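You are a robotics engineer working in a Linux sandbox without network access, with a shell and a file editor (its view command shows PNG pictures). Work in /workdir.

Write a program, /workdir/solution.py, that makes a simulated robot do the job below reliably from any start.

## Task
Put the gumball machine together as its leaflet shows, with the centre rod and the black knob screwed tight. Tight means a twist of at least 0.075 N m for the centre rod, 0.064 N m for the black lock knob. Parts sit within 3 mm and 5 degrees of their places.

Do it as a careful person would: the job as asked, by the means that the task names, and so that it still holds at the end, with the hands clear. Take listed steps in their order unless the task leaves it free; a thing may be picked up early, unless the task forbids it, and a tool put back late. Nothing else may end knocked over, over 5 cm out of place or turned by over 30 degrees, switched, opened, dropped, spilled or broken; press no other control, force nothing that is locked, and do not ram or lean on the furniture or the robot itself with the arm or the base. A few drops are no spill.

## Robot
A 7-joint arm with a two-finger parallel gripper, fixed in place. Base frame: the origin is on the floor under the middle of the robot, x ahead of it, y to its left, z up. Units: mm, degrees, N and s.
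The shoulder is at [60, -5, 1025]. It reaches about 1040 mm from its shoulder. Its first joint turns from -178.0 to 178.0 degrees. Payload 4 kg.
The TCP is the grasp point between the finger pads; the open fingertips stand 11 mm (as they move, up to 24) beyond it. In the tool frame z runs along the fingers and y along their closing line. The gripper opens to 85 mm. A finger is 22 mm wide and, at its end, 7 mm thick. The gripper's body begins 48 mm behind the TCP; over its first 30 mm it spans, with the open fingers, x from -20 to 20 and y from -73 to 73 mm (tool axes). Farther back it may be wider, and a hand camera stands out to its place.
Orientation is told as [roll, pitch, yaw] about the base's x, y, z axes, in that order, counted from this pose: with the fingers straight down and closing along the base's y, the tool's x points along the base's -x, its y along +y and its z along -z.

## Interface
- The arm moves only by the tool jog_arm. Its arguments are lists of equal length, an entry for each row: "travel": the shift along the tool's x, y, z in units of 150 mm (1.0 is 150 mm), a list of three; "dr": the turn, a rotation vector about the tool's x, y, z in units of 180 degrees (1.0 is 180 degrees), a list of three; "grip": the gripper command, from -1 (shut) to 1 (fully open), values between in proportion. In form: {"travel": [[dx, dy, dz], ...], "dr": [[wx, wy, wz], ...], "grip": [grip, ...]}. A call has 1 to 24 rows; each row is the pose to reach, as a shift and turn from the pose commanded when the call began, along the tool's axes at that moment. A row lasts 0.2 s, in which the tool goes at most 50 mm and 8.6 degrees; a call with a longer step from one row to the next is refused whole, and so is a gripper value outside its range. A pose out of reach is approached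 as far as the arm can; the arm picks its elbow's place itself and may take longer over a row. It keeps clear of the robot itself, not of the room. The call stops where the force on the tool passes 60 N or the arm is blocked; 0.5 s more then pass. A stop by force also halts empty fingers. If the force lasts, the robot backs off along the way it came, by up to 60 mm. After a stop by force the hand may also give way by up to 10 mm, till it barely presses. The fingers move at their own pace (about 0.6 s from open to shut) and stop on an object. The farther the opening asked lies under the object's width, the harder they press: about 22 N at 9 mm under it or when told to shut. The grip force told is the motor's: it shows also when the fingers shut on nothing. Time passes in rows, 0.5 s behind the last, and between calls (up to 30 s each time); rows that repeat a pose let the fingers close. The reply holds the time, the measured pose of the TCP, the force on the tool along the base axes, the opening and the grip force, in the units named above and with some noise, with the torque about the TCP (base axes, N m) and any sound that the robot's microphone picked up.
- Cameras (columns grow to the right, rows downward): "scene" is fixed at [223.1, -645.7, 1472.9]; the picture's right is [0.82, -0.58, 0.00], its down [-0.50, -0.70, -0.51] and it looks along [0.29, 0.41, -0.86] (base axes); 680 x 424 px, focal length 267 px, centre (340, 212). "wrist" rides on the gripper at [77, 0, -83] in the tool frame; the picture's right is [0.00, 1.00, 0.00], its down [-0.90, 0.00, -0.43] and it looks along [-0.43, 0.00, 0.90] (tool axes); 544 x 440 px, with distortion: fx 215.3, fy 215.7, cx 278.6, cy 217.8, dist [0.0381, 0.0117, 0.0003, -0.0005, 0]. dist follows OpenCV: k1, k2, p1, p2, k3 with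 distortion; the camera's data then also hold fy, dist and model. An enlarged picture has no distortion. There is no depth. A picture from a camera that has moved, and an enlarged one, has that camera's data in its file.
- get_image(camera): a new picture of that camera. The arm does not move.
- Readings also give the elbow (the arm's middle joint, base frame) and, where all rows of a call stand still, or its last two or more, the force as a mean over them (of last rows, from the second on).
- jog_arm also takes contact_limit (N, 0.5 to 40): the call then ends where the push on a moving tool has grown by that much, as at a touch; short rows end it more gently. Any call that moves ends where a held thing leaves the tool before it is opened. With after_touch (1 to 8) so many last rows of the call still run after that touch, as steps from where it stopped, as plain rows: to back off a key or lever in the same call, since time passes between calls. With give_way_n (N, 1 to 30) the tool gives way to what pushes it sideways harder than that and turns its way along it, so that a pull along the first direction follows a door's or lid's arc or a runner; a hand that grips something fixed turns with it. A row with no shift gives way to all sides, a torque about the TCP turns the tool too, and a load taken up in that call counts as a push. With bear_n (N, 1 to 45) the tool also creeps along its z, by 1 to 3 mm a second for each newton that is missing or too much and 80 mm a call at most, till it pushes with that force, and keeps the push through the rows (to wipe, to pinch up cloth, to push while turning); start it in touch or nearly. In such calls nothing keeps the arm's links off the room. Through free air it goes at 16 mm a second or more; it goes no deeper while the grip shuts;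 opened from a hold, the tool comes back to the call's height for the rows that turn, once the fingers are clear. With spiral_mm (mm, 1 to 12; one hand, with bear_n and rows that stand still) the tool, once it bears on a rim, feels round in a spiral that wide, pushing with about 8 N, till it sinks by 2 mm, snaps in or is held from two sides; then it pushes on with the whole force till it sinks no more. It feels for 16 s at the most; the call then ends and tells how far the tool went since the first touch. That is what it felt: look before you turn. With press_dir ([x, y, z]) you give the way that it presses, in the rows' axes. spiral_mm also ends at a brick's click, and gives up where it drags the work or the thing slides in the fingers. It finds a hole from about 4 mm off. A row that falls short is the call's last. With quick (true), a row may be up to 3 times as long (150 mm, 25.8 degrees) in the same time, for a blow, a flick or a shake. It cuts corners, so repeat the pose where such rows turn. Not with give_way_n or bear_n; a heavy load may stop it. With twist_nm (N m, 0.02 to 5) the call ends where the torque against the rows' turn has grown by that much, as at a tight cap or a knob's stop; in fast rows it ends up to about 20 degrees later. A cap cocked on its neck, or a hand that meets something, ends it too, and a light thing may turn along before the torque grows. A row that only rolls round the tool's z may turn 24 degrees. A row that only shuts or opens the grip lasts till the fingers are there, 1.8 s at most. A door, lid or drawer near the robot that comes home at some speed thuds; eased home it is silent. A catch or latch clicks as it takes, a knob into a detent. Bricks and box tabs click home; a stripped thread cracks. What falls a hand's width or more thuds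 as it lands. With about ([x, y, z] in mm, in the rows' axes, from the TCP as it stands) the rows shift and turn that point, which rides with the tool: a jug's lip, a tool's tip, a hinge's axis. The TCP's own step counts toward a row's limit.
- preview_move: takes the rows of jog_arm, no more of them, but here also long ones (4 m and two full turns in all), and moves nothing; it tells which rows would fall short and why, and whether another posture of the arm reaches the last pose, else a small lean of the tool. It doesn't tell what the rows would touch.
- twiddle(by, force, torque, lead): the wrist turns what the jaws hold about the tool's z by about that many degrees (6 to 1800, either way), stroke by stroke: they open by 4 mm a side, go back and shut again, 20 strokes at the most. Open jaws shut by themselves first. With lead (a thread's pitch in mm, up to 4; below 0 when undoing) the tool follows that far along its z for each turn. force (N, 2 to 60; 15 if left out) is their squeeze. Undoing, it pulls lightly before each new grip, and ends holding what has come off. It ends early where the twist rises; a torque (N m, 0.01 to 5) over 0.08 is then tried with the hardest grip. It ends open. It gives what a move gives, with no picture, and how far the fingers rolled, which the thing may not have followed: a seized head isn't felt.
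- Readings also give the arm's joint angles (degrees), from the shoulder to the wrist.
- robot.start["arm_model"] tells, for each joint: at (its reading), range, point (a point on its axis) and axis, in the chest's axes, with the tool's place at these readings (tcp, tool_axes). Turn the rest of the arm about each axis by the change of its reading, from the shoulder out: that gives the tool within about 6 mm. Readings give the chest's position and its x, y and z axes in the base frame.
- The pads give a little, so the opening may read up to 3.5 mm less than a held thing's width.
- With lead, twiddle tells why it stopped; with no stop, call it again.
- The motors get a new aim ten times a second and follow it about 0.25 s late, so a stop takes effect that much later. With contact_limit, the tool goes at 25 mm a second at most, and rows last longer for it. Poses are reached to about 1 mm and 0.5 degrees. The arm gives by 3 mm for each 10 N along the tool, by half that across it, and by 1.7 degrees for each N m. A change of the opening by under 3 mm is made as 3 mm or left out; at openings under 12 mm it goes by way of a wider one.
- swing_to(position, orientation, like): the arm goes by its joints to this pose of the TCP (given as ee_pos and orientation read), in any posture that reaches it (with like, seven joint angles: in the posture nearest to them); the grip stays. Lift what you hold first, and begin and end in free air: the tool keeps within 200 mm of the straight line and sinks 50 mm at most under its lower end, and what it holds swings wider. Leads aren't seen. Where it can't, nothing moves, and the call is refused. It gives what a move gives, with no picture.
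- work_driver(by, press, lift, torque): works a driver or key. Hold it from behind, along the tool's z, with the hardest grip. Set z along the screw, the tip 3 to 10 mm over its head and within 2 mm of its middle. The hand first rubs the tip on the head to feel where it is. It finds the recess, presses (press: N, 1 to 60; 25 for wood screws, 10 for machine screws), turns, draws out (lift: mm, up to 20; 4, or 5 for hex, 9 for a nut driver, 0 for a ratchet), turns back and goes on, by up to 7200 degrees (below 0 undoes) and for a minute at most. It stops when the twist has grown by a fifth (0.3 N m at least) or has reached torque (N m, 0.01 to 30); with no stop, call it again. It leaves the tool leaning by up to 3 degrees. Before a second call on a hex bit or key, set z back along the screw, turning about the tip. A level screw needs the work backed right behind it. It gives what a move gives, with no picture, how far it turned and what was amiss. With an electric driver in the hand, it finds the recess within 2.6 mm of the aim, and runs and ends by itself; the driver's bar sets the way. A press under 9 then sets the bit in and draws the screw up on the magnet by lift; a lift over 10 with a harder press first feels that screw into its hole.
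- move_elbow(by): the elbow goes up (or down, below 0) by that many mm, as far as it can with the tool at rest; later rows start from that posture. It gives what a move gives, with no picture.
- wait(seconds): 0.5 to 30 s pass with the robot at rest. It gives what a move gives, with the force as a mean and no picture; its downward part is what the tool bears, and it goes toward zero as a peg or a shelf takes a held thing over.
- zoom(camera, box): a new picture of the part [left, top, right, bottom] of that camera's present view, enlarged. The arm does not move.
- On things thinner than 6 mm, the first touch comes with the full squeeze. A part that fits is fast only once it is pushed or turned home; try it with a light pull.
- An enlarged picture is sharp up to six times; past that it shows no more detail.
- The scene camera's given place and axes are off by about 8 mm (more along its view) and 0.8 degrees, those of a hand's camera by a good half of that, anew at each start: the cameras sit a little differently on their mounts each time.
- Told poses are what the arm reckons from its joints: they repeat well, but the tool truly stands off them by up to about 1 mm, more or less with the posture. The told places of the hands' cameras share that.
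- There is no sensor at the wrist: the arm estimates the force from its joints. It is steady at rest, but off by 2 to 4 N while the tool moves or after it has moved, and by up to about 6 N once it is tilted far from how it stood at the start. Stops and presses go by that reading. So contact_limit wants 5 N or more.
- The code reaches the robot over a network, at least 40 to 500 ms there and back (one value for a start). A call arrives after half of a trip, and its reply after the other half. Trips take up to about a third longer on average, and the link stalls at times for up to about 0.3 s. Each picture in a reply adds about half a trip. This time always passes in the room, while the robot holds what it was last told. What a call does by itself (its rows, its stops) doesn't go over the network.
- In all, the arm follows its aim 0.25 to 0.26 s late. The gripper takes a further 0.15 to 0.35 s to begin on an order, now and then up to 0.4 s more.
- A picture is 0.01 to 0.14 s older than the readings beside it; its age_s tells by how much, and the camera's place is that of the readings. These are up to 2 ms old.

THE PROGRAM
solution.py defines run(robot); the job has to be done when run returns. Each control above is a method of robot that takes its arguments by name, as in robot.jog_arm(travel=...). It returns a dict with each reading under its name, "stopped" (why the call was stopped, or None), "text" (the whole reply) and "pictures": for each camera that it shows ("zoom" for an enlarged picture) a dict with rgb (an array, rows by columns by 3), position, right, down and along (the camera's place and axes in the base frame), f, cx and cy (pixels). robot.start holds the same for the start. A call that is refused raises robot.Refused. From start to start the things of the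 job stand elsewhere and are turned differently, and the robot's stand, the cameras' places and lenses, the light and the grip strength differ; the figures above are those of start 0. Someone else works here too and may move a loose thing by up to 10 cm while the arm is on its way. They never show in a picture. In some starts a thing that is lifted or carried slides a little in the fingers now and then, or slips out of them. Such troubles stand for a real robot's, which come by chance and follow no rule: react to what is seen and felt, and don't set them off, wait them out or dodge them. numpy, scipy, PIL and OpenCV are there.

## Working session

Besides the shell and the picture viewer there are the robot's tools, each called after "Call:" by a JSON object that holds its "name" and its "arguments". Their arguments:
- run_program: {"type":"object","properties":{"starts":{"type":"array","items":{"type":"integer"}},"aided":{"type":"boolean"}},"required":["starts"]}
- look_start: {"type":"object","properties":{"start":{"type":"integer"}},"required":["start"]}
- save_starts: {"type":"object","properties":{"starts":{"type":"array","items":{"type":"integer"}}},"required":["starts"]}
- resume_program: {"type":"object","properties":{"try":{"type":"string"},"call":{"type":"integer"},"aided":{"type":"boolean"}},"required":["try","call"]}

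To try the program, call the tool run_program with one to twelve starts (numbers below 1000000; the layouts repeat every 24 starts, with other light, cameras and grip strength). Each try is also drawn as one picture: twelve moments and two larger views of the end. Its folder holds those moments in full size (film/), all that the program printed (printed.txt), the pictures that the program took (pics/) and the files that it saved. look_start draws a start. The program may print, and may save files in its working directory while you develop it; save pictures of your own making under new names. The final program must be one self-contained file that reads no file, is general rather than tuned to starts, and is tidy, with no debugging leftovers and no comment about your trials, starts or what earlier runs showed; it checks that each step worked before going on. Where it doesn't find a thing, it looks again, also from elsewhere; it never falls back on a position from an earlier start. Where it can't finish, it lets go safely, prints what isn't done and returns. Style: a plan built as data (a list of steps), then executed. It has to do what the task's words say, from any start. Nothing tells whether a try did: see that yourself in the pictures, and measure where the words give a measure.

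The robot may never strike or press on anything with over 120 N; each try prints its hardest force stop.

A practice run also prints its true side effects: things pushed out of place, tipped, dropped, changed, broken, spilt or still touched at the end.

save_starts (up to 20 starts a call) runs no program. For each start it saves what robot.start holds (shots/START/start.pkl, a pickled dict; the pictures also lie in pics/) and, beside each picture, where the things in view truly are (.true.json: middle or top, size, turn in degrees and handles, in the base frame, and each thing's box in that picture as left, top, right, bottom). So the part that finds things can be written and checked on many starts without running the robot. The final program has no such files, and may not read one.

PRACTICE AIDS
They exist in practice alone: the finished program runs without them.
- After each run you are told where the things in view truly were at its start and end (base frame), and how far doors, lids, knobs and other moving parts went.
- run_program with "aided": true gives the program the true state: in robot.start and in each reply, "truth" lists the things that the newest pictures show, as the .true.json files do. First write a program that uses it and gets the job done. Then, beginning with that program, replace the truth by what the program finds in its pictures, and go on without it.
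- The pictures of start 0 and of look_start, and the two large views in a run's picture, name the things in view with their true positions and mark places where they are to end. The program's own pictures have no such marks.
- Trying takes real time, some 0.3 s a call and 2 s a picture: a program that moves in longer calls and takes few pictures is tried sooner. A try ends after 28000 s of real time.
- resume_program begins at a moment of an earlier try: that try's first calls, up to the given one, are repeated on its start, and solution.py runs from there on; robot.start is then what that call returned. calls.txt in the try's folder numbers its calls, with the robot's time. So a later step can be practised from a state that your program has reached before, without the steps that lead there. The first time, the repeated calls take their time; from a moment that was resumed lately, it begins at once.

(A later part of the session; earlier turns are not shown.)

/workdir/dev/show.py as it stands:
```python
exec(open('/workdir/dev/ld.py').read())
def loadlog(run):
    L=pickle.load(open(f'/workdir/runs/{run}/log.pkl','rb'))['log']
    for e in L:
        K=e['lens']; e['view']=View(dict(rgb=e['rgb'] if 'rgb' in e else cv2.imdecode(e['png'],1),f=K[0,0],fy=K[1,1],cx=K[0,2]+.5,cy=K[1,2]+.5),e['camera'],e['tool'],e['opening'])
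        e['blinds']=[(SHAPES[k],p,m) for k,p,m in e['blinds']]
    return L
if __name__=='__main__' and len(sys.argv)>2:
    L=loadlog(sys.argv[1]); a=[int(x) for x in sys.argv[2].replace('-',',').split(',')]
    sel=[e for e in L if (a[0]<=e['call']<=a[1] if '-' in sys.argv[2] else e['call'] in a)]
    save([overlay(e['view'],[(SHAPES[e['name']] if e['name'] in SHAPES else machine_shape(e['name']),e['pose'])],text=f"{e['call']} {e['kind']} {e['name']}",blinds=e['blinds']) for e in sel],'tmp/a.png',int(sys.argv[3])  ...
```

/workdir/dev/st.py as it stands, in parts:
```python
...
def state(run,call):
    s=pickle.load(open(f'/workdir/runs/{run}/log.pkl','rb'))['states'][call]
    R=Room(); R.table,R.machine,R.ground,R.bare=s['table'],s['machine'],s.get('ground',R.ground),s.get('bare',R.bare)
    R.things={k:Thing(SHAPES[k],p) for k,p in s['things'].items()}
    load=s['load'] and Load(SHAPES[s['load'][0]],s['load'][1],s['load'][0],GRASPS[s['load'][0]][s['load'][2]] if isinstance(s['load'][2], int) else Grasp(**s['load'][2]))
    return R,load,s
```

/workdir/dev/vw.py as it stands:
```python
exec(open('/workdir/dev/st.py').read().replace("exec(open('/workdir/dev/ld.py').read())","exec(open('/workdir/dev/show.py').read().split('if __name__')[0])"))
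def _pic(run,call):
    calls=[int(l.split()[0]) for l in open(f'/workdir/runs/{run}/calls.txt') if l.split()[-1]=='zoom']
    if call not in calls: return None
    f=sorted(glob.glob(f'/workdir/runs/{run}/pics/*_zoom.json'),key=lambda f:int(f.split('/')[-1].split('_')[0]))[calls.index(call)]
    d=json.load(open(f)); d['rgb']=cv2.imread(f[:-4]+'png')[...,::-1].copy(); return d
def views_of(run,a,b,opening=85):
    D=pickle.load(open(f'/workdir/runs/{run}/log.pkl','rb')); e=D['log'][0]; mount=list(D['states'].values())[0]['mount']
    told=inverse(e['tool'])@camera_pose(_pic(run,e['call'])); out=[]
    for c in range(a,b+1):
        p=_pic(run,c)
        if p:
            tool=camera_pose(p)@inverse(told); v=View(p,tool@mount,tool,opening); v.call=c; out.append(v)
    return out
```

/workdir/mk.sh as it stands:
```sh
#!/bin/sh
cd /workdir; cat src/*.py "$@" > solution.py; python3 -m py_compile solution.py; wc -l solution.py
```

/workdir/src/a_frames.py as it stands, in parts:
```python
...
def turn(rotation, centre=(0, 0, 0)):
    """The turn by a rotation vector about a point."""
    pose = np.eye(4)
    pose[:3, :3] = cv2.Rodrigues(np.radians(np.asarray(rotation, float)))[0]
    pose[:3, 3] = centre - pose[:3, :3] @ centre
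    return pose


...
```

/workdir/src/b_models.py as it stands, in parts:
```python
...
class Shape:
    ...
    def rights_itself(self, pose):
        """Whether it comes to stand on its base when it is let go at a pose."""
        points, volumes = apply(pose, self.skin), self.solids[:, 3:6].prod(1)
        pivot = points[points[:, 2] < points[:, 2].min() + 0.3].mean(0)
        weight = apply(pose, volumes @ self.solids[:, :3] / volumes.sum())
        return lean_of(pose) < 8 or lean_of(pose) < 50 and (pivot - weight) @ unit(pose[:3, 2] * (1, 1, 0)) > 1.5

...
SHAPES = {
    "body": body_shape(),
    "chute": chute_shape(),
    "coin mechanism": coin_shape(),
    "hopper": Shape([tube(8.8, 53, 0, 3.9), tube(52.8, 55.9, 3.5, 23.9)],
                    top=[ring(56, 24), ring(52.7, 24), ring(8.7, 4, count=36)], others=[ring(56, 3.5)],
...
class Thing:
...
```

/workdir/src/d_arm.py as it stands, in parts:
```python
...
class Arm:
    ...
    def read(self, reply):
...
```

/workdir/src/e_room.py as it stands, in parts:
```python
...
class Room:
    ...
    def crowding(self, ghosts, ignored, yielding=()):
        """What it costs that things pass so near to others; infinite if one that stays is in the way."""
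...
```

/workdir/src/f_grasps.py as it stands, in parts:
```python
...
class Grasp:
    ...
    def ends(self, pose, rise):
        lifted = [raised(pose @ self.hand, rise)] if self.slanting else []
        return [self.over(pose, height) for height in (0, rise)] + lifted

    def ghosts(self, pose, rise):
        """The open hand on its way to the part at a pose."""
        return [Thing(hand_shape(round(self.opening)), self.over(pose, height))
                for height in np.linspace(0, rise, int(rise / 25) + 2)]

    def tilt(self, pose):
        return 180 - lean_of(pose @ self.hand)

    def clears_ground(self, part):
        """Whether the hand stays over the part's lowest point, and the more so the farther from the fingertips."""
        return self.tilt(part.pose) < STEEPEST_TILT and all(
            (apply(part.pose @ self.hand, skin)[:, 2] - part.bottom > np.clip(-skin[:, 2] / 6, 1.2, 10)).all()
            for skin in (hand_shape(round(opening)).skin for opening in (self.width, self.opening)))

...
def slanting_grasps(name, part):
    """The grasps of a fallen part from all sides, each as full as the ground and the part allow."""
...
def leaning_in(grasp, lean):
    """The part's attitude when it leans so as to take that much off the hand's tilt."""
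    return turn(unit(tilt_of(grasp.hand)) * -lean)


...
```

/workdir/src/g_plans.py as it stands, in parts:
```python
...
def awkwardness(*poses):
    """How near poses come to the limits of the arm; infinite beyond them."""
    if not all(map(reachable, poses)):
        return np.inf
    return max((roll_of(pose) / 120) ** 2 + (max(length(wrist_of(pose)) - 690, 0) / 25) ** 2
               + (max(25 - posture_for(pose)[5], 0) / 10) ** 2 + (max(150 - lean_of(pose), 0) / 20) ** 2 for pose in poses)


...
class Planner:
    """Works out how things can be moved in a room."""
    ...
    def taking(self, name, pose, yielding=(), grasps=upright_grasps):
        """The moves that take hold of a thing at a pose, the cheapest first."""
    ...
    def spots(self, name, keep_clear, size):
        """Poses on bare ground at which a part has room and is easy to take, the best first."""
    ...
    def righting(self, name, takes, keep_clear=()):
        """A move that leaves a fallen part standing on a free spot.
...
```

```bash
cd /workdir; cat src/c_vision.py; cat dev/st.py dev/r.sh dev/ed.py; cat tmp/t.py
```

```text
# -------------------------------------------------------------------------------- pictures

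DIRECTIONS = 12
SLACKS = (2, 5, 9)


def camera_pose(picture):
    pose = shift(picture["position"])
    axes = np.transpose([picture["right"], picture["down"], picture["along"]])
    pose[:3, :3] = Rotation.from_matrix(axes).as_matrix()
    return pose


class View:
    """A picture without distortion, with its camera's pose and the hand's pose and opening."""

    def __init__(self, picture, camera, tool=None, opening=None):
        self.rgb = np.asarray(picture["rgb"])
        self.lens = np.array([[picture["f"], 0, picture["cx"] - 0.5],
                              [0, picture.get("fy", picture["f"]), picture["cy"] - 0.5], [0, 0, 1]])
        self.camera, self.tool, self.opening = camera, tool, opening
        self.load = None        # the thing in the fingers
        self.size = np.array(self.rgb.shape[1::-1])
        self.spread = {}

    @property
    def eye(self):
        return place_of(self.camera)

    def project(self, points):
        matrix = self.lens @ inverse(self.camera)[:3]
        pixels = cv2.perspectiveTransform(points.reshape(-1, 1, 3), matrix) if points.size else points
        return pixels.reshape(*points.shape[:-1], 2)

    def onto_level(self, pixels, z):
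        """Where the pixels' lines of sight meet a level plane."""
        rays = np.c_[pixels, np.ones(len(pixels))] @ (self.camera[:3, :3] @ np.linalg.inv(self.lens)).T
        return self.eye + rays * ((z - self.eye[2]) / np.minimum(rays[:, 2], -1e-3))[:, None]

    def shows(self, pixels):
        return within(pixels, (3, 3), self.size - 6)

    def scale(self, point):
        """Pixels to the mm at a point."""
        return self.lens[0, 0] / max(apply(inverse(self.camera), point)[2], 1)

    def trace(self, edges):
        """The pixels of edge points and the edges' normals there."""
        pixels = self.project(edges[..., :3])
        along = unit(self.project(edges[..., :3] + 0.1 * edges[..., 3:]) - pixels)
        return pixels, along[..., ::-1] * (1, -1)

    def look_up(self, picture, pixels, outside, layer=0):
        """The values of a picture, or of layers of one, at pixels."""
        width, height = self.size
        column, row = np.moveaxis((pixels + 0.5).astype(np.int32), -1, 0)
        return np.where(self.shows(pixels), picture.take((layer * height + row) * width + column, mode="clip"), outside)

    @cached_property
    def tone(self):
        return cv2.GaussianBlur(np.sqrt(self.rgb.astype(np.float32)) * 16, (0, 0), 0.9)

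    @cached_property
    def contrast(self):
        """For each direction of the normal and each pixel, how clearly a sharp edge passes (0 to 255)."""
        gx, gy = (cv2.Sobel(self.tone, cv2.CV_32F, *order, scale=1 / 8) for order in ((1, 0), (0, 1)))
        xx, yy, xy = (cv2.GaussianBlur(np.einsum("ijk,ijk->ij", a, b), (0, 0), 0.8)
                      for a, b in ((gx, gx), (gy, gy), (gx, gy)))
        slope = np.sqrt(np.hypot(xx - yy, 2 * xy))
        ridge = np.maximum(slope - 0.8 * cv2.GaussianBlur(slope, (0, 0), 3), 0)
        strength = (255 * ridge / (ridge + 2.5 * np.median(slope) + 0.3)).astype(np.uint8)
        angle = (np.degrees(np.arctan2(2 * xy, xx - yy)) % 360 / 2).astype(np.uint8)
        match = np.cos(np.radians(np.arange(256) + 0.5 - np.arange(0, 180, 180 / DIRECTIONS)[:, None])) ** 16
        return [cv2.multiply(strength, cv2.LUT(angle, table), scale=1 / 255) for table in (255 * match).astype(np.uint8)]

    def evidence(self, pixels, normals, slack):
        """How clearly (0 to 1) an edge of the right direction passes within `slack` pixels of each pixel."""
        slack = min(SLACKS, key=lambda known: abs(known - slack))
        if slack not in self.spread:
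            disc = cv2.getStructuringElement(cv2.MORPH_ELLIPSE, (slack // 2 * 2 + 1,) * 2)
            self.spread[slack] = np.array([cv2.GaussianBlur(cv2.dilate(layer, disc), (0, 0), slack / 2.5)
                                           for layer in self.contrast])
        angle = np.arctan2(normals[..., 1], normals[..., 0], dtype=np.float32)
        layer = (angle * (DIRECTIONS / np.pi) + DIRECTIONS + 0.5).astype(np.int32) % DIRECTIONS
        return self.look_up(self.spread[slack], pixels, 0, layer) / np.float32(255)

    def offsets(self, pixels, normals, reach):
        """How far along its normal the best edge lies from each pixel, and how much it counts."""
        steps = np.arange(-reach - 1, reach + 1.01, 0.5)
        along = normals[:, ::-1] * (1, -1)
        profile = 0
        for aside in (-3, -1.5, 0, 1.5, 3):
            grid = ((pixels + along * aside)[:, None] + normals[:, None] * steps[:, None]).astype(np.float32)
            profile = profile + cv2.remap(self.tone, grid, None, cv2.INTER_LINEAR, borderMode=cv2.BORDER_REPLICATE) / 5
        slope = length(profile[:, 2:] - profile[:, :-2])
        left, middle, right, steps = slope[:, :-2], slope[:, 1:-1], slope[:, 2:], steps[2:-2]
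        merit = np.sqrt(middle) * ((middle >= left) & (middle >= right)) * np.exp(-(steps / reach) ** 2)
        best = np.arange(len(pixels)), merit.argmax(1)
        left, middle, right = left[best], middle[best], right[best]
        fraction = np.clip((right - left) / (4 * middle - 2 * left - 2 * right + 1e-6), -0.5, 0.5)
        weight = (merit[best] > 0) * middle ** 2 / (middle ** 2 + (2.5 * self.grain) ** 2)
        return steps[best[1]] + fraction / 2, weight * self.shows(pixels)

    @cached_property
    def grain(self):
        return float(np.median(length(np.diff(self.tone[::3], axis=1)))) + 0.15

    @cached_property
    def paints(self):
        colour = cv2.GaussianBlur(self.rgb.astype(np.float32), (0, 0), 0.8) + 4
        red, green, blue = colour.transpose(2, 0, 1)
        value = (red + green + blue) / 3
        around = cv2.resize(cv2.medianBlur(cv2.resize(value.astype(np.uint8), (68, 55)), 31), self.size) + 1.0
        span = np.maximum.reduce([red, green, blue]) - np.minimum.reduce([red, green, blue])
        gold = (red > 1.35 * blue) & (green > 1.3 * blue) & (green > 0.55 * red) & (red > 0.92 * green)
        glare = (value > 1.3 * around) & (cv2.blur(gold.astype(np.float32), (13, 13)) > 0.05)
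        return {"red": (red > 1.45 * green) & (red > 1.45 * blue) & (green < 1.35 * blue), "gold": gold | glare,
                "light": (span < 0.45 * value) & (value > 0.9 * around),
                "dark": value < 0.8 * around, "plain": span < 0.3 * value}

    def busy(self, points, reach):
        """How clearly (0 to 1) any edge shows near each of some points; fully outside the picture."""
        size = int(2 * reach * self.scale(points.mean(0))) + 1
        edges = cv2.dilate(cv2.blur(np.max(self.contrast, 0), (3, 3)), np.ones((size, size), np.uint8))
        return self.look_up(edges, self.project(points), 255) / 255

    def painted(self, points, paint):
        """Which of the points have a colour; those outside the picture count half."""
        return self.look_up(self.paints[paint], self.project(points), 0.5)


@dataclass
class Fit:
    pose: np.ndarray
    support: float      # how well the edges in view agree with the pictures, 0 to 1
    seen: float         # the share of the edges that is in view
    merit: float        # the sum of what speaks for the pose, less what chance would give


def edges_in_view(shape, pose, view, blinds=()):
    """The shape's edges that a view shows past the hand and other things, and their share."""
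    edges = moved(pose, shape.edges(apply(inverse(pose), view.eye)))
    count = len(edges)
    edges = edges[view.shows(view.project(edges[:, :3]))]
    if view.tool is not None:
        blinds = [*blinds, (hand_shape(round(view.opening)), view.tool, 0.4)]
    if view.load and view.load.shape is not shape and not view.load.shape.ball:
        blinds = [*blinds, (view.load.shape, view.load.pose, 1.0)]
    for blind, where, margin in blinds:
        back = inverse(where)
        edges = edges[~blind.hides(apply(back, edges[:, :3]), apply(back, view.eye), margin)]
    return edges, len(edges) / max(count, 1)


def pixel_rates(view, points, axes):
    """How the points' pixels move with the six small motions in the frame `axes`."""
    pixels, back = view.project(points), inverse(axes)
    return np.stack([view.project(apply(axes @ motion(0.01 * step) @ back, points)) - pixels
                     for step in np.eye(6)], 2) / 0.01


def search(sights, axes, spread, count=3):
    """The best few distinct motions within `spread` that lay the edges onto the pictures' edges."""
    free = spread > 0
    random = np.random.default_rng(0)
    traces = []
    for view, edges in sights:
        edges = edges[::len(edges) * len(sights) // 240 + 1]
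        traces.append((view, *view.trace(edges), pixel_rates(view, edges[:, :3], axes)))
    sway = np.sqrt(np.mean(np.vstack([(rates ** 2).sum(1) for *_, rates in traces]), 0)) + 1e-6

    def best_around(centre, ranges, tries):
        pixels = np.maximum(ranges * sway, 1)[free]
        slack = max(1, 1.3 * (np.prod(2 * pixels) / tries) ** (1 / free.sum()))
        amounts = centre + np.vstack([np.zeros(6), random.uniform(-1, 1, (tries, 6)) * ranges])
        scores = sum(view.evidence(at + (amounts @ rates.reshape(-1, 6).T).reshape(-1, *at.shape), normals, slack).sum(1)
                     for view, at, normals, rates in traces)
        return amounts[np.argsort(-scores)], min(slack, 9)

    ranked, slack = best_around(np.zeros(6), spread, 3000)
    found = []
    while len(ranked) and len(found) < count:
        near = np.minimum(spread, 2 * slack / sway)
        found.append(best_around(ranked[0], near, 800)[0][0])
        ranked = ranked[(abs(ranked - ranked[0]) * sway).max(1) > 2.5 * slack]
    return found


def misfit(view, edges, reach):
    """The edges' normals in the picture, their offsets from its edges, and robust weights."""
    pixels, normals = view.trace(edges)
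    offsets, weights = view.offsets(pixels, normals, reach)
    return normals, offsets, weights / (1 + (offsets / (reach / 3.5)) ** 2)


def settle(sights, axes, spread):
    """The small motion that lays the edges exactly onto the pictures' edges."""
    total = np.eye(4)
    stiffness = np.diag(1 / np.maximum(spread, 1e-4) ** 2)
    for reach in (5, 4, 3, 3, 2, 2, 2):
        left, right = stiffness.copy(), np.zeros(6)
        for view, edges in sights:
            edges = moved(total, edges)
            normals, offsets, weights = misfit(view, edges, reach)
            rates = np.einsum("mi,mij->mj", normals, pixel_rates(view, edges[:, :3], axes))
            left += (rates.T * weights) @ rates / 4
            right += (rates.T * weights) @ offsets / 4
        total = axes @ motion(np.linalg.solve(left, right)) @ inverse(axes) @ total
    return total


def judge(shape, pose, views, blinds=(), slack=2):
    scores, shares, colours = [np.zeros(0)], [0.0], []
    for view in views:
        edges, share = edges_in_view(shape, pose, view, blinds)
        if len(edges) > 10:
            scores.append(view.evidence(*view.trace(edges), slack))
            shares.append(share)
            if shape.paint:
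                colours.append(view.painted(apply(pose, shape.swatch), shape.paint).mean())
    scores = np.concatenate(scores)
    colour = min(1, 0.3 + 1.4 * np.mean(colours)) if colours else 1
    scores *= colour
    return Fit(pose, scores.sum() / max(len(scores), 1), max(shares), (scores - 0.15).sum())


def fit(shape, pose, views, spread, blinds=(), axes=None, give=None, trust=1.03):
    """Fits a shape near a pose.

    `spread` is the range searched for the three shifts and three turns in the frame `axes` (the
    base's axes at the shape's middle, if none is given), and `give` how readily each of them
    yields in the fine fit. A pose farther off has to be `trust` times as good as the nearest.
    """
    def sights_at(where):
        sights = [(view, edges_in_view(shape, where, view, blinds)[0]) for view in views]
        return [(view, edges) for view, edges in sights if len(edges) > 10]

    def settled(amounts):
        guess = axes @ motion(amounts) @ inverse(axes) @ pose
        for _ in range(2):
            guess = settle(sights_at(guess), axes, np.array(give or spread, float)) @ guess
        return judge(shape, guess, views, blinds)

    axes = shift(apply(pose, shape.centre)) if axes is None else axes
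    sights = sights_at(pose)
    if not sights:
        return Fit(pose, 0.0, 0.0, 0.0)
    nearest = settled(np.zeros(6))
    best = max(map(settled, search(sights, axes, np.array(spread, float))), key=lambda found: found.merit)
    return best if best.merit > trust * nearest.merit else nearest


def best_turned(shape, pose, views, step, blinds=()):
    """The pose, turned about its own axis by that multiple of a step at which it looks right."""
    turned = [pose @ turn(Z * yaw) for yaw in np.arange(0, shape.period, step)]
    return max(turned, key=lambda pose: judge(shape, pose, views, blinds, 5).support)


def scan(shape, rest, view, taken=(), count=4, coarse=False):
    """The likeliest poses in a view, with their scores, of a shape that lies like `rest` anywhere.

    Places within the `taken` things are left out.
    """
    def scores(pose, shifts, samples):
        outlines = shape.outlines(apply(inverse(pose), view.eye - shifts))
        chosen = np.linspace(0, len(shape.top) + outlines.shape[1] - 1, samples).astype(int)
        top = moved(pose, shape.top[chosen[chosen < len(shape.top)]])
        edges = np.concatenate([np.broadcast_to(top, (len(shifts), *top.shape)),
                                moved(pose, outlines[:, chosen[len(top):] - len(shape.top)])], 1)
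        edges[..., :3] += shifts[:, None]
        return view.evidence(*view.trace(edges), stride + 1).mean(1)

    stride = 8 if coarse else 4
    anchor = apply(rest, shape.top[:, :3].mean(0))
    grid = np.mgrid[2:view.size[0]:stride, 2:view.size[1]:stride].reshape(2, -1).T
    if shape.radius < 40:
        busy = cv2.blur(np.max(view.contrast, 0), (int(shape.radius * view.scale(anchor)) + 3,) * 2)
        busy = view.look_up(busy, grid, 0)
        grid = grid[busy > np.quantile(busy, 0.6)]
    spots = view.onto_level(grid, anchor[2])
    spots = spots[reach_to(spots) < 1150]
    for thing in taken:
        spots = spots[~thing.covers(spots)]
    yaws = [0] if shape.disc or not shape.period else np.arange(0, shape.period, np.clip(400 / shape.radius, 4, 10))
    found = []
    for yaw in yaws:
        pose, shifts = turn(Z * yaw, anchor) @ rest, spots - anchor
        colour = np.ones(len(shifts))
        if shape.paint:
            swatch = apply(pose, shape.swatch[::len(shape.swatch) // 8 + 1])
            colour = view.painted(swatch + shifts[:, None], shape.paint).mean(1)
        shifts, weight = shifts[colour > 0.3], np.minimum(1, 0.3 + colour[colour > 0.3])
        for samples, kept in ((48, 600), (160, 60)) if len(yaws) == 1 else ((16, 700), (40, 100), (120, 5)):
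            merit = weight * np.concatenate([scores(pose, some, samples)
                                             for some in np.array_split(shifts, len(shifts) // 1000 + 1)])
            best = np.argsort(-merit)[:kept]
            shifts, weight, merit = shifts[best], weight[best], merit[best]
        found += [(score, shift(offset) @ pose) for score, offset in zip(merit, shifts)]
    return distinct(shape, found, count)


def distinct(shape, found, count):
    """The best few of some scored poses, without those that repeat a better one."""
    kept = []
    for score, pose in sorted(found, key=lambda entry: -entry[0]):
        if all(length(apply(pose, shape.centre) - apply(other, shape.centre)) > max(10, shape.radius / 4)
               or not shape.disc and abs(wrap(yaw_of(pose) - yaw_of(other), shape.period or 1)) > 25
               for _, other in kept):
            kept.append((score, pose))
            if len(kept) == count:
                break
    return kept


def calibrate(shape, poses, views, mount):
    """The camera's pose on the hand, and the shape's pose, at which all views agree.

    `poses` are the shape's poses as fitted to each view alone with the present `mount`.
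    """
    marks = []
    for pose, view in zip(poses, views):
        edges = edges_in_view(shape, pose, view)[0]
        normals, offsets, weights = misfit(view, edges, 2)
        pixels = view.project(edges[:, :3]) + normals * offsets[:, None]
        marks.append((apply(inverse(pose), edges[:, :3]), pixels, normals, np.sqrt(weights)))

    def errors(amounts):
        pose = poses[0] @ motion(amounts[6:])
        for view in views:
            view.camera = view.tool @ mount @ motion(amounts[:6])
        return np.concatenate([((view.project(apply(pose, points)) - pixels) * normals).sum(1) * weights
                               for view, (points, pixels, normals, weights) in zip(views, marks)])

    amounts = np.zeros(12)
    stiffness = np.diag([0.1] * 3 + [10] * 3 + [0] * 3 + [1e6, 1e6, 0])
    for _ in range(6):
        now = errors(amounts)
        rates = np.array([(errors(amounts + 0.01 * step) - now) / 0.01 for step in np.eye(12)])
        amounts -= np.linalg.solve(rates @ rates.T + stiffness, rates @ now + stiffness @ amounts)
    return mount @ motion(amounts[:6]), poses[0] @ motion(amounts[6:]), np.sqrt(np.mean(errors(amounts) ** 2))


exec(open('/workdir/dev/ld.py').read())
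def state(run,call):
    s=pickle.load(open(f'/workdir/runs/{run}/log.pkl','rb'))['states'][call]
    R=Room(); R.table,R.machine,R.ground,R.bare=s['table'],s['machine'],s.get('ground',R.ground),s.get('bare',R.bare)
    R.things={k:Thing(SHAPES[k],p) for k,p in s['things'].items()}
    load=s['load'] and Load(SHAPES[s['load'][0]],s['load'][1],s['load'][0],GRASPS[s['load'][0]][s['load'][2]] if isinstance(s['load'][2], int) else Grasp(**s['load'][2]))
    return R,load,s
#!/bin/sh
# r.sh RUN CALL [file with extra code using job]: builds a solution that resumes
cd /workdir
{ echo; echo "def _run(robot):"; echo "    job = restore(robot, '$1', $2); arm, room = job.arm, job.room"; 
if [ -n "$3" ]; then sed 's/^/    /' "$3"; else echo "    _go(job)"; fi; } > tmp/resume.py
./mk.sh dev/tail.py tmp/resume.py
def sub(f,a,b):
    f='/workdir/src/'+[x for x in __import__('os').listdir('/workdir/src') if x.startswith(f)][0] if len(f)==1 else f
    s=open(f).read(); assert s.count(a)==1,(f,s.count(a),a); open(f,'w').write(s.replace(a,b,1))
def between(f,a,b,new):
    f='/workdir/src/'+[x for x in __import__('os').listdir('/workdir/src') if x.startswith(f)][0] if len(f)==1 else f
    s=open(f).read(); i=s.index(a); j=s.index(b,i) if b else len(s); open(f,'w').write(s[:i]+new+s[j:])
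exec(open('/workdir/dev/vw.py').read())
for spec in sys.argv[1:]:
    run,call,name=spec.split(':'); name=[k for k in SHAPES if k.endswith(name)][0]
    D=pickle.load(open(f'/workdir/runs/{run}/log.pkl','rb')); calls=sorted(D['states'])
    R=state(run,max(c for c in calls if c<=int(call)))[0]
    pose=[e for e in D['log'] if e['name']==name and e['call']<=int(call) and e['kind']=='sight'][-1]['pose']; R.things[name]=Thing(SHAPES[name],pose); P=Planner(R)
    d=lambda m: f"cost {m.cost:.1f} w {m.grasp.width} draw {m.grasp.drawback:.1f} tilts {m.grasp.tilt(pose):.0f} {m.grasp.tilt(m.stops[0]):.0f} lean {lean_of(m.stops[0]):.0f} nod {posture_for(pose@m.grasp.hand)[5]:.0f} {posture_for(m.stops[0]@m.grasp.hand)[5]:.0f} roll {roll_of(pose@m.grasp.hand):.0f} {roll_of(m.stops[0]@m.grasp.hand):.0f} at {place_of(m.stops[0]).round()}"
    for k in range(3):
        t0=time.time(); m=P.fetching(step_for(name),P.movable())
        if m: print(spec,'SEAT',d(m),f'{time.time()-t0:.0f}s',P.in_the_way(m,name),flush=True); break
        m=P.setting_aside(name,()); print(spec,'PARK',m and d(m),f'{time.time()-t0:.0f}s',flush=True)
        if not m or lean_of(m.stops[0])<60: break
        pose=R.things[name].pose=m.stops[0]
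```

```bash
cd /workdir; ./mk.sh dev/tail.py; dev/L 038_start58 60 200 150 | head -70
```

```text
2253 solution.py
[61] held chute sup 0.75 seen 1.00 d [-0.4  0.8 -0.4] rot [ 0.1  0.5 -0.3]
[63] STOP jog_arm stopped in row 5: the held thing left the tool; the commande F [-1.4, 1.1, -0.6] J [-70  29  -6 121 -24  23  70]
[63] SETBACK the arm stopped on its way (stopped in row 5: the held thing left the tool; the commanded pose is now the measured one)
[64] == chute
[78] fallen chute sup 0.61 seen 1.00 d [  5.6 -12.9  14.6] rot [-70.8  68.6 -66. ]
[78] SHOW found chute [ 307.2 -360.1  754.3] lean 91.2
[78] workability 1.8
[83] sight chute sup 0.68 seen 1.00 d [ 0.3 -0.2 -0.5] rot [-1.  -1.3 -0.8]
[89] sight chute sup 0.69 seen 1.00 d [ 0.1  0.4 -0.3] rot [ 0.4  0.4 -0.2]
[89] SETBACK the chute cannot be set aside
[89] == chute
[89] workability 1.8
[94] sight chute sup 0.68 seen 1.00 d [ 0.3  0.1 -0.4] rot [-0.5  1.2  0.2]
[100] sight chute sup 0.69 seen 1.00 d [ 0.2 -0.  -0.5] rot [ 0.2 -0.2  0. ]
[100] SETBACK the chute cannot be set aside
[100] == chute
[100] workability 1.8
[106] sight chute sup 0.69 seen 1.00 d [-0.1  0.1 -0.3] rot [-0.  -0.8 -0.1]
[111] sight chute sup 0.68 seen 1.00 d [ 0.1 -0.2 -0. ] rot [ 0.3 -0.3  0.1]
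[111] SETBACK the chute cannot be set aside
[111] == chute
[111] workability 1.8
[116] sight chute sup 0.67 seen 1.00 d [-0.1 -0.2  0.5] rot [-0.2  0.9 -0.1]
[122] sight chute sup 0.68 seen 1.00 d [-0.   0.   0.1] rot [ 0.2 -0.   0.2]
[122] SETBACK the chute cannot be set aside
[122] == chute
[122] workability 1.8
[127] sight chute sup 0.67 seen 1.00 d [ 0.2 -0.1  0.3] rot [-0.3  0.5 -0.1]
[133] sight chute sup 0.67 seen 1.00 d [-0.   0.1 -0.1] rot [0.3 0.1 0. ]
[133] SETBACK the chute cannot be set aside
[133] == chute
[133] workability 1.8
[138] sight chute sup 0.67 seen 1.00 d [-0.2 -0.1 -0.1] rot [-0.4 -0.9 -0. ]
[143] sight chute sup 0.68 seen 1.00 d [ 0.1  0.4 -0.8] rot [ 0.1 -0.9 -0.1]
[143] SETBACK the chute cannot be set aside
[143] == chute
[143] workability 1.8
[148] sight chute sup 0.67 seen 1.00 d [-0.  -0.3  0.5] rot [0.2 0.1 0.1]
[153] sight chute sup 0.68 seen 1.00 d [ 0.1  0.3 -0.5] rot [0.1 0.3 0.1]
[153] SETBACK the chute cannot be set aside
[153] == chute
[153] workability 1.8
[159] sight chute sup 0.68 seen 1.00 d [ 0.1 -0.1  0.2] rot [-0.1 -0.3 -0. ]
[165] sight chute sup 0.66 seen 1.00 d [ 0.1 -0.   0.1] rot [-0.  -0.1 -0. ]
[165] SETBACK the chute cannot be set aside
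[165] == chute
[165] workability 1.8
[170] sight chute sup 0.68 seen 1.00 d [-0.3 -0.2  0.1] rot [-0.   0.5  0. ]
[176] sight chute sup 0.67 seen 1.00 d [0.4 0.3 0.2] rot [-0.3 -0.5 -0.1]
[176] SETBACK the chute cannot be set aside
[176] == chute
[176] workability 1.8
[182] sight chute sup 0.68 seen 1.00 d [-0.3 -0.1 -0.1] rot [0.1 0.5 0.1]
[187] sight chute sup 0.66 seen 1.00 d [ 0.1 -0.1 -0.3] rot [ 0.1 -0.5 -0.1]
[187] SETBACK the chute cannot be set aside
[187] == chute
[187] workability 1.8
[193] sight chute sup 0.67 seen 1.00 d [-0.2 -0.1  0.3] rot [0.1 0.6 0. ]
[198] sight chute sup 0.66 seen 1.00 d [ 0.4  0.2 -0.1] rot [ 0.  -0.6 -0. ]
[198] SETBACK the chute cannot be set aside
---
```

```bash
cd /workdir; cat dev/plot.py | head -30; rm -f tmp/a.png; python3 dev/show.py 038_start58 78,83 3; ls tmp/a.png
```

```text
exec(open('/workdir/dev/st.py').read())
def plot(R,marks=(),size=700):
    c=R.things['body'].middle
    im=np.full((size,size,3),255,np.uint8)
    px=lambda p:(int(size/2-(p[1]-c[1])*.8),int(size/2-(p[0]-c[0])*.8))
    for p in R.ground[R.bare>0]: cv2.circle(im,px(p),1,(190,230,190),-1)
    for k,t in R.things.items():
        for p in t.points: cv2.circle(im,px(p),0,(0,0,0),-1)
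        cv2.putText(im,k[:6],px(t.middle),0,.4,(0,0,255),1)
    for p in marks: cv2.circle(im,px(p),2,(255,0,0),-1)
    cv2.line(im,px(c),px(c+unit((SHOULDER-c)*(1,1,0))*300),(200,200,0),1)
    return im
if __name__=='__main__' and len(sys.argv)>1:
    ims=[]
    for a in sys.argv[1:]:
        run,_,c=a.partition(':')
        S=pickle.load(open(f'/workdir/runs/{run}/log.pkl','rb'))['states']
        ims.append(plot(state(run,int(c) if c else list(S)[0])[0]))
    save(ims,'tmp/a.png',2)
tmp/a.png
```

View /workdir/tmp/a.png

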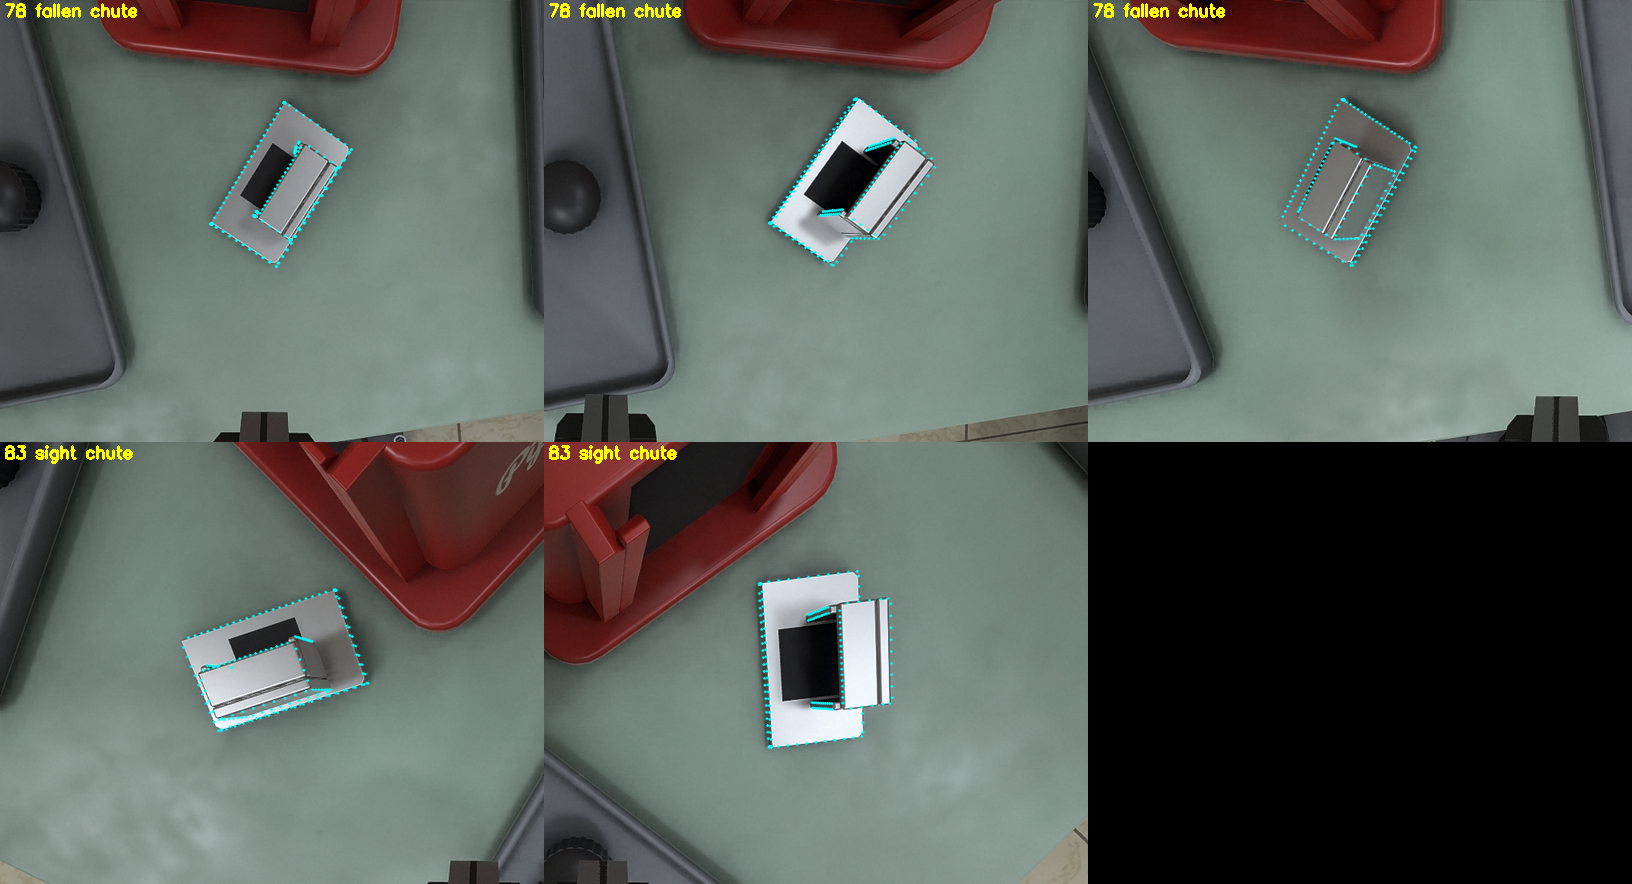

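```bash
cd /workdir; cat > tmp/t2.py <<'E'
exec(open('/workdir/dev/vw.py').read())
R,load,s=state('038_start58',89)
name='chute'; P=Planner(R); pose=R.things[name].pose
t0=time.time()
gs=list(slanting_grasps(name,Thing(SHAPES[name],pose))); print(len(gs), time.time()-t0)
for g in gs:
    rise=g.rise(SHAPES[name]); print(g.width, round(g.tilt(pose)), g.drawback, round(awkwardness(*g.ends(pose,rise)),1), round(R.crowding(g.ghosts(pose,rise),[name]),1), (g.hand[:3,2]).round(2))
takes=P.taking(name,pose,(),slanting_grasps); print(len(takes), time.time()-t0)
print(len(list(islice(P.spots(name,(),0.9*SHAPES[name].radius),15))))
print(P.righting(name,takes), time.time()-t0)
E
python3 tmp/t2.py; python3 dev/plot.py 038_start58:89
```

```text
27 0.1432483196258545
34 46 1.2000000000000002 0.8 inf [ 0.    0.69 -0.72]
34 38 0.4 0.3 inf [ 0.    0.79 -0.62]
34 30 0.4 0.1 inf [ 0.    0.87 -0.5 ]
34 22 0.4 0.1 inf [ 0.    0.93 -0.37]
34 14 0.0 0.2 inf [ 0.    0.97 -0.24]
34 6 0.0 0.2 inf [ 0.    0.99 -0.1 ]
34 2 0.0 0.2 inf [0.   1.   0.03]
34 10 0.0 0.3 0.0 [0.   0.98 0.17]
34 18 0.0 0.4 0.0 [0.   0.95 0.31]
34 26 0.4 0.4 0.0 [0.   0.9  0.44]
34 34 0.4 0.5 0.0 [0.   0.83 0.56]
34 42 0.4 0.9 0.0 [0.   0.74 0.67]
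34 50 0.8 1.6 0.0 [0.   0.64 0.77]
34 58 0.8 2.6 0.0 [0.   0.53 0.85]
34 42 0.4 0.9 0.0 [0.   0.74 0.67]
34 34 0.4 0.7 0.0 [0.   0.83 0.56]
34 26 0.4 0.7 0.0 [0.   0.9  0.44]
34 18 0.0 0.8 0.0 [0.   0.95 0.31]
34 10 0.0 0.9 0.0 [0.   0.98 0.17]
34 2 0.0 1.0 inf [0.   1.   0.03]
34 6 0.0 1.1 inf [ 0.    0.99 -0.1 ]
34 14 0.0 1.2 inf [ 0.    0.97 -0.24]
34 22 0.4 1.3 inf [ 0.    0.93 -0.37]
34 30 0.4 1.3 inf [ 0.    0.87 -0.5 ]
34 38 0.4 1.6 inf [ 0.    0.79 -0.62]
34 46 0.8 2.1 inf [ 0.    0.69 -0.72]
34 54 0.8 2.9 inf [ 0.    0.59 -0.81]
12 0.5026955604553223
10
None 18.243881464004517
```

View /workdir/tmp/a.png

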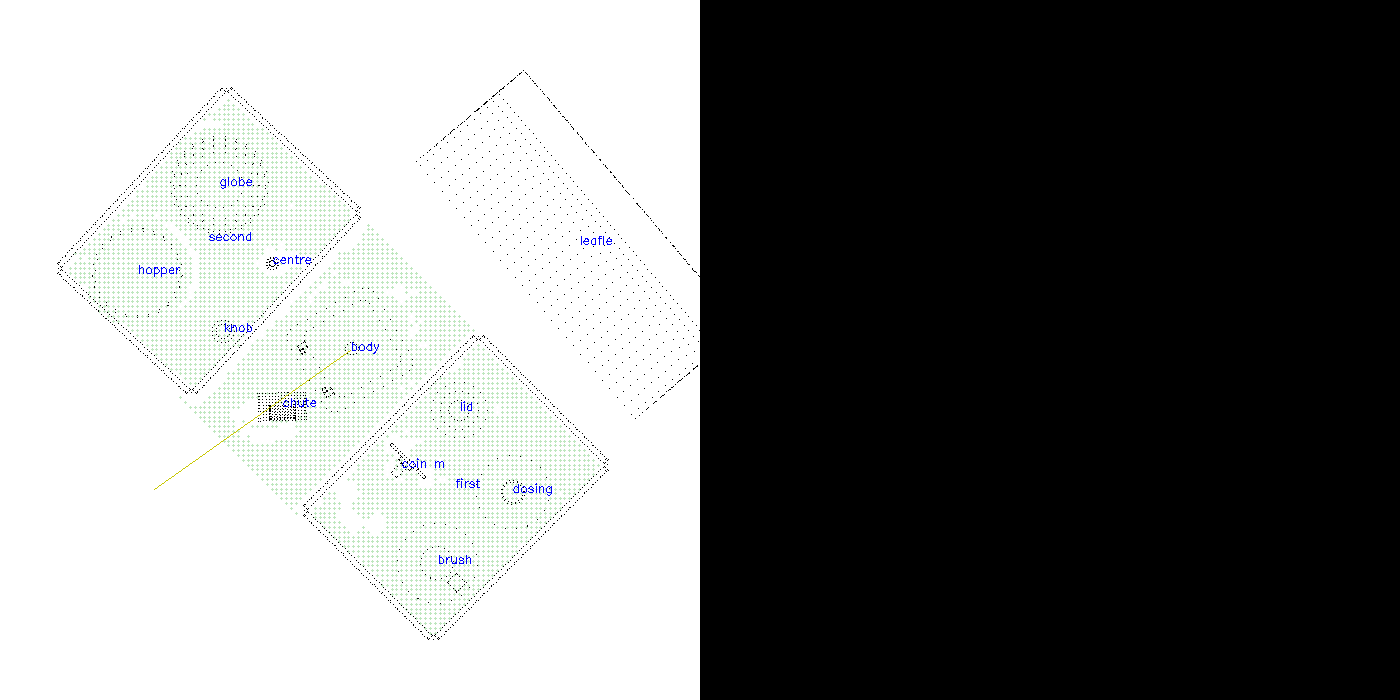

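```bash
cd /workdir; cat > tmp/t2.py <<'E'
exec(open('/workdir/dev/vw.py').read())
def ends(name, grasp):
    parts = ((lean,Thing(SHAPES[name], leaning_in(grasp, lean))) for lean in range(0, 50, 6))
    return [(l,round(grasp.tilt(part.pose))) for l,part in parts if part.shape.rights_itself(part.pose) and grasp.clears_ground(part)]
for name,rots in (('chute',[(-90,0,0),(90,0,0),(0,90,0),(180,0,0),(135,0,0),(45,0,0)]),('coin mechanism',[(-90,0,0),(60,0,0),(0,90,0),(125,0,0)]),('knob',[(90,0,0),(177,0,0)])):
  for r in rots:
    pose=turn(np.array(r,float)); part=Thing(SHAPES[name],pose); t0=time.time()
    gs=list(slanting_grasps(name,part))
    good=[(g.width, round(g.tilt(pose)), round(g.drawback,1), ends(name,g)[:1]) for g in gs if ends(name,g)]
    print(name,r,len(gs),len(good),good[:7],f'{time.time()-t0:.1f}s')
E
python3 tmp/t2.py; grep -l "found chute" runs/*/log.txt | while read f; do echo $f $(grep "found chute" $f | cut -c1-80 | head -3); done
```

```text
chute (-90, 0, 0) 27 8 [(34, 46, 1.2, [(18, 26)]), (34, 38, 0.4, [(18, 34)]), (34, 30, 0.4, [(18, 42)]), (34, 22, 0.4, [(18, 50)]), (34, 30, 0.4, [(18, 42)]), (34, 38, 0.4, [(18, 34)]), (34, 46, 0.8, [(18, 26)])] 0.2s
chute (90, 0, 0) 56 34 [(60, 2, 0.0, [(48, 44)]), (60, 6, 0.0, [(42, 42)]), (60, 14, 0.0, [(36, 40)]), (60, 22, 0.0, [(30, 38)]), (60, 30, 0.0, [(24, 36)]), (60, 38, 0.0, [(24, 28)]), (60, 46, 0.0, [(18, 26)])] 0.3s
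chute (0, 90, 0) 47 37 [(5, 18, 0.8, [(48, 60)]), (5, 10, 0.4, [(42, 58)]), (5, 2, 0.4, [(36, 56)]), (5, 6, 0.4, [(30, 54)]), (5, 14, 0.4, [(24, 52)]), (5, 22, 0.4, [(18, 50)]), (5, 30, 0.4, [(12, 48)])] 0.3s
chute (180, 0, 0) 73 0 [] 0.5s
chute (135, 0, 0) 60 12 [(60, 43, 0.0, [(48, 44)]), (60, 51, 0.0, [(42, 42)]), (60, 59, 0.0, [(36, 40)]), (60, 43, 0.0, [(36, 56)]), (60, 35, 0.0, [(42, 58)]), (60, 27, 0.0, [(48, 60)]), (60, 43, 0.8, [(42, 50)])] 0.4s
chute (45, 0, 0) 113 111 [(34, 49, 0.4, [(0, 4)]), (60, 47, 0.8, [(48, 44)]), (60, 39, 0.0, [(42, 42)]), (60, 31, 0.0, [(36, 40)]), (60, 23, 0.0, [(30, 38)]), (60, 15, 0.0, [(24, 36)]), (60, 7, 0.0, [(24, 28)])] 0.7s
coin mechanism (-90, 0, 0) 27 7 [(10, 46, 1.2, [(0, 44)]), (10, 38, 1.2, [(6, 46)]), (10, 30, 0.8, [(6, 54)]), (10, 22, 0.8, [(12, 56)]), (10, 38, 1.2, [(12, 40)]), (10, 46, 1.2, [(6, 38)]), (10, 54, 1.2, [(0, 36)])] 0.2s
coin mechanism (60, 0, 0) 92 86 [(60, 32, 0.0, [(48, 44)]), (60, 24, 0.0, [(42, 42)]), (60, 16, 0.0, [(36, 40)]), (60, 8, 0.0, [(30, 38)]), (60, 0, 0.0, [(24, 36)]), (60, 8, 0.0, [(24, 28)]), (60, 16, 0.0, [(24, 20)])] 0.5s
coin mechanism (0, 90, 0) 79 58 [(5, 10, 0.0, [(48, 52)]), (5, 2, 0.0, [(42, 50)]), (5, 6, 0.0, [(36, 48)]), (5, 14, 0.0, [(30, 46)]), (5, 22, 0.0, [(24, 44)]), (5, 30, 0.0, [(18, 42)]), (5, 38, 0.0, [(12, 40)])] 0.4s
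coin mechanism (125, 0, 0) 82 17 [(60, 33, 0.0, [(48, 44)]), (60, 41, 0.0, [(42, 42)]), (60, 49, 0.0, [(36, 40)]), (60, 57, 0.0, [(30, 38)]), (60, 49, 0.8, [(24, 52)]), (60, 41, 0.0, [(24, 60)]), (60, 33, 0.0, [(36, 56)])] 0.4s
knob (90, 0, 0) 79 45 [(28.5, 6, 0.0, [(48, 36)]), (28.5, 14, 0.0, [(48, 28)]), (28.5, 22, 0.0, [(42, 26)]), (28.5, 30, 0.4, [(30, 30)]), (28.5, 38, 0.4, [(24, 28)]), (28.5, 46, 0.4, [(24, 20)]), (28.5, 54, 0.4, [(18, 18)])] 0.4s
knob (177, 0, 0) 322 0 [] 0.7s
runs/031_start0/log.txt [89] SHOW found chute [ 318.5 -512.5 766.8] lean 19.2
runs/031_start16/log.txt [130] SHOW found chute [ 435.2 -396.2 763.7] lean 12.6
runs/031_start19/log.txt [88] SHOW found chute [ 378.5 -412.7 753.5] lean 90.8 [132] SHOW found chute [ 375. -362.5 756.8] lean 4.0
runs/031_start2/log.txt [75] SHOW found chute [ 265.2 -501.2 761.5] lean 89.6 [98] SHOW found chute [ 264.6 -501.2 762.1] lean 90.4 [139] SHOW found chute [ 439.4 -571.6 757.3] lean 4.2
runs/032_start32/log.txt [96] SHOW found chute [ 279.4 -455.5 754.4] lean 90.3 [136] SHOW found chute [ 339.1 -415.3 757. ] lean 5.2
runs/032_start43/log.txt [72] SHOW found chute [ 309. -425.7 753.3] lean 91.0 [116] SHOW found chute [ 367.7 -365.5 756.3] lean 4.9
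runs/036_start30/log.txt [269] SHOW found chute [ 410. -555.2 769.4] lean 0.0
runs/038_start58/log.txt [78] SHOW found chute [ 307.2 -360.1 754.3] lean 91.2
```

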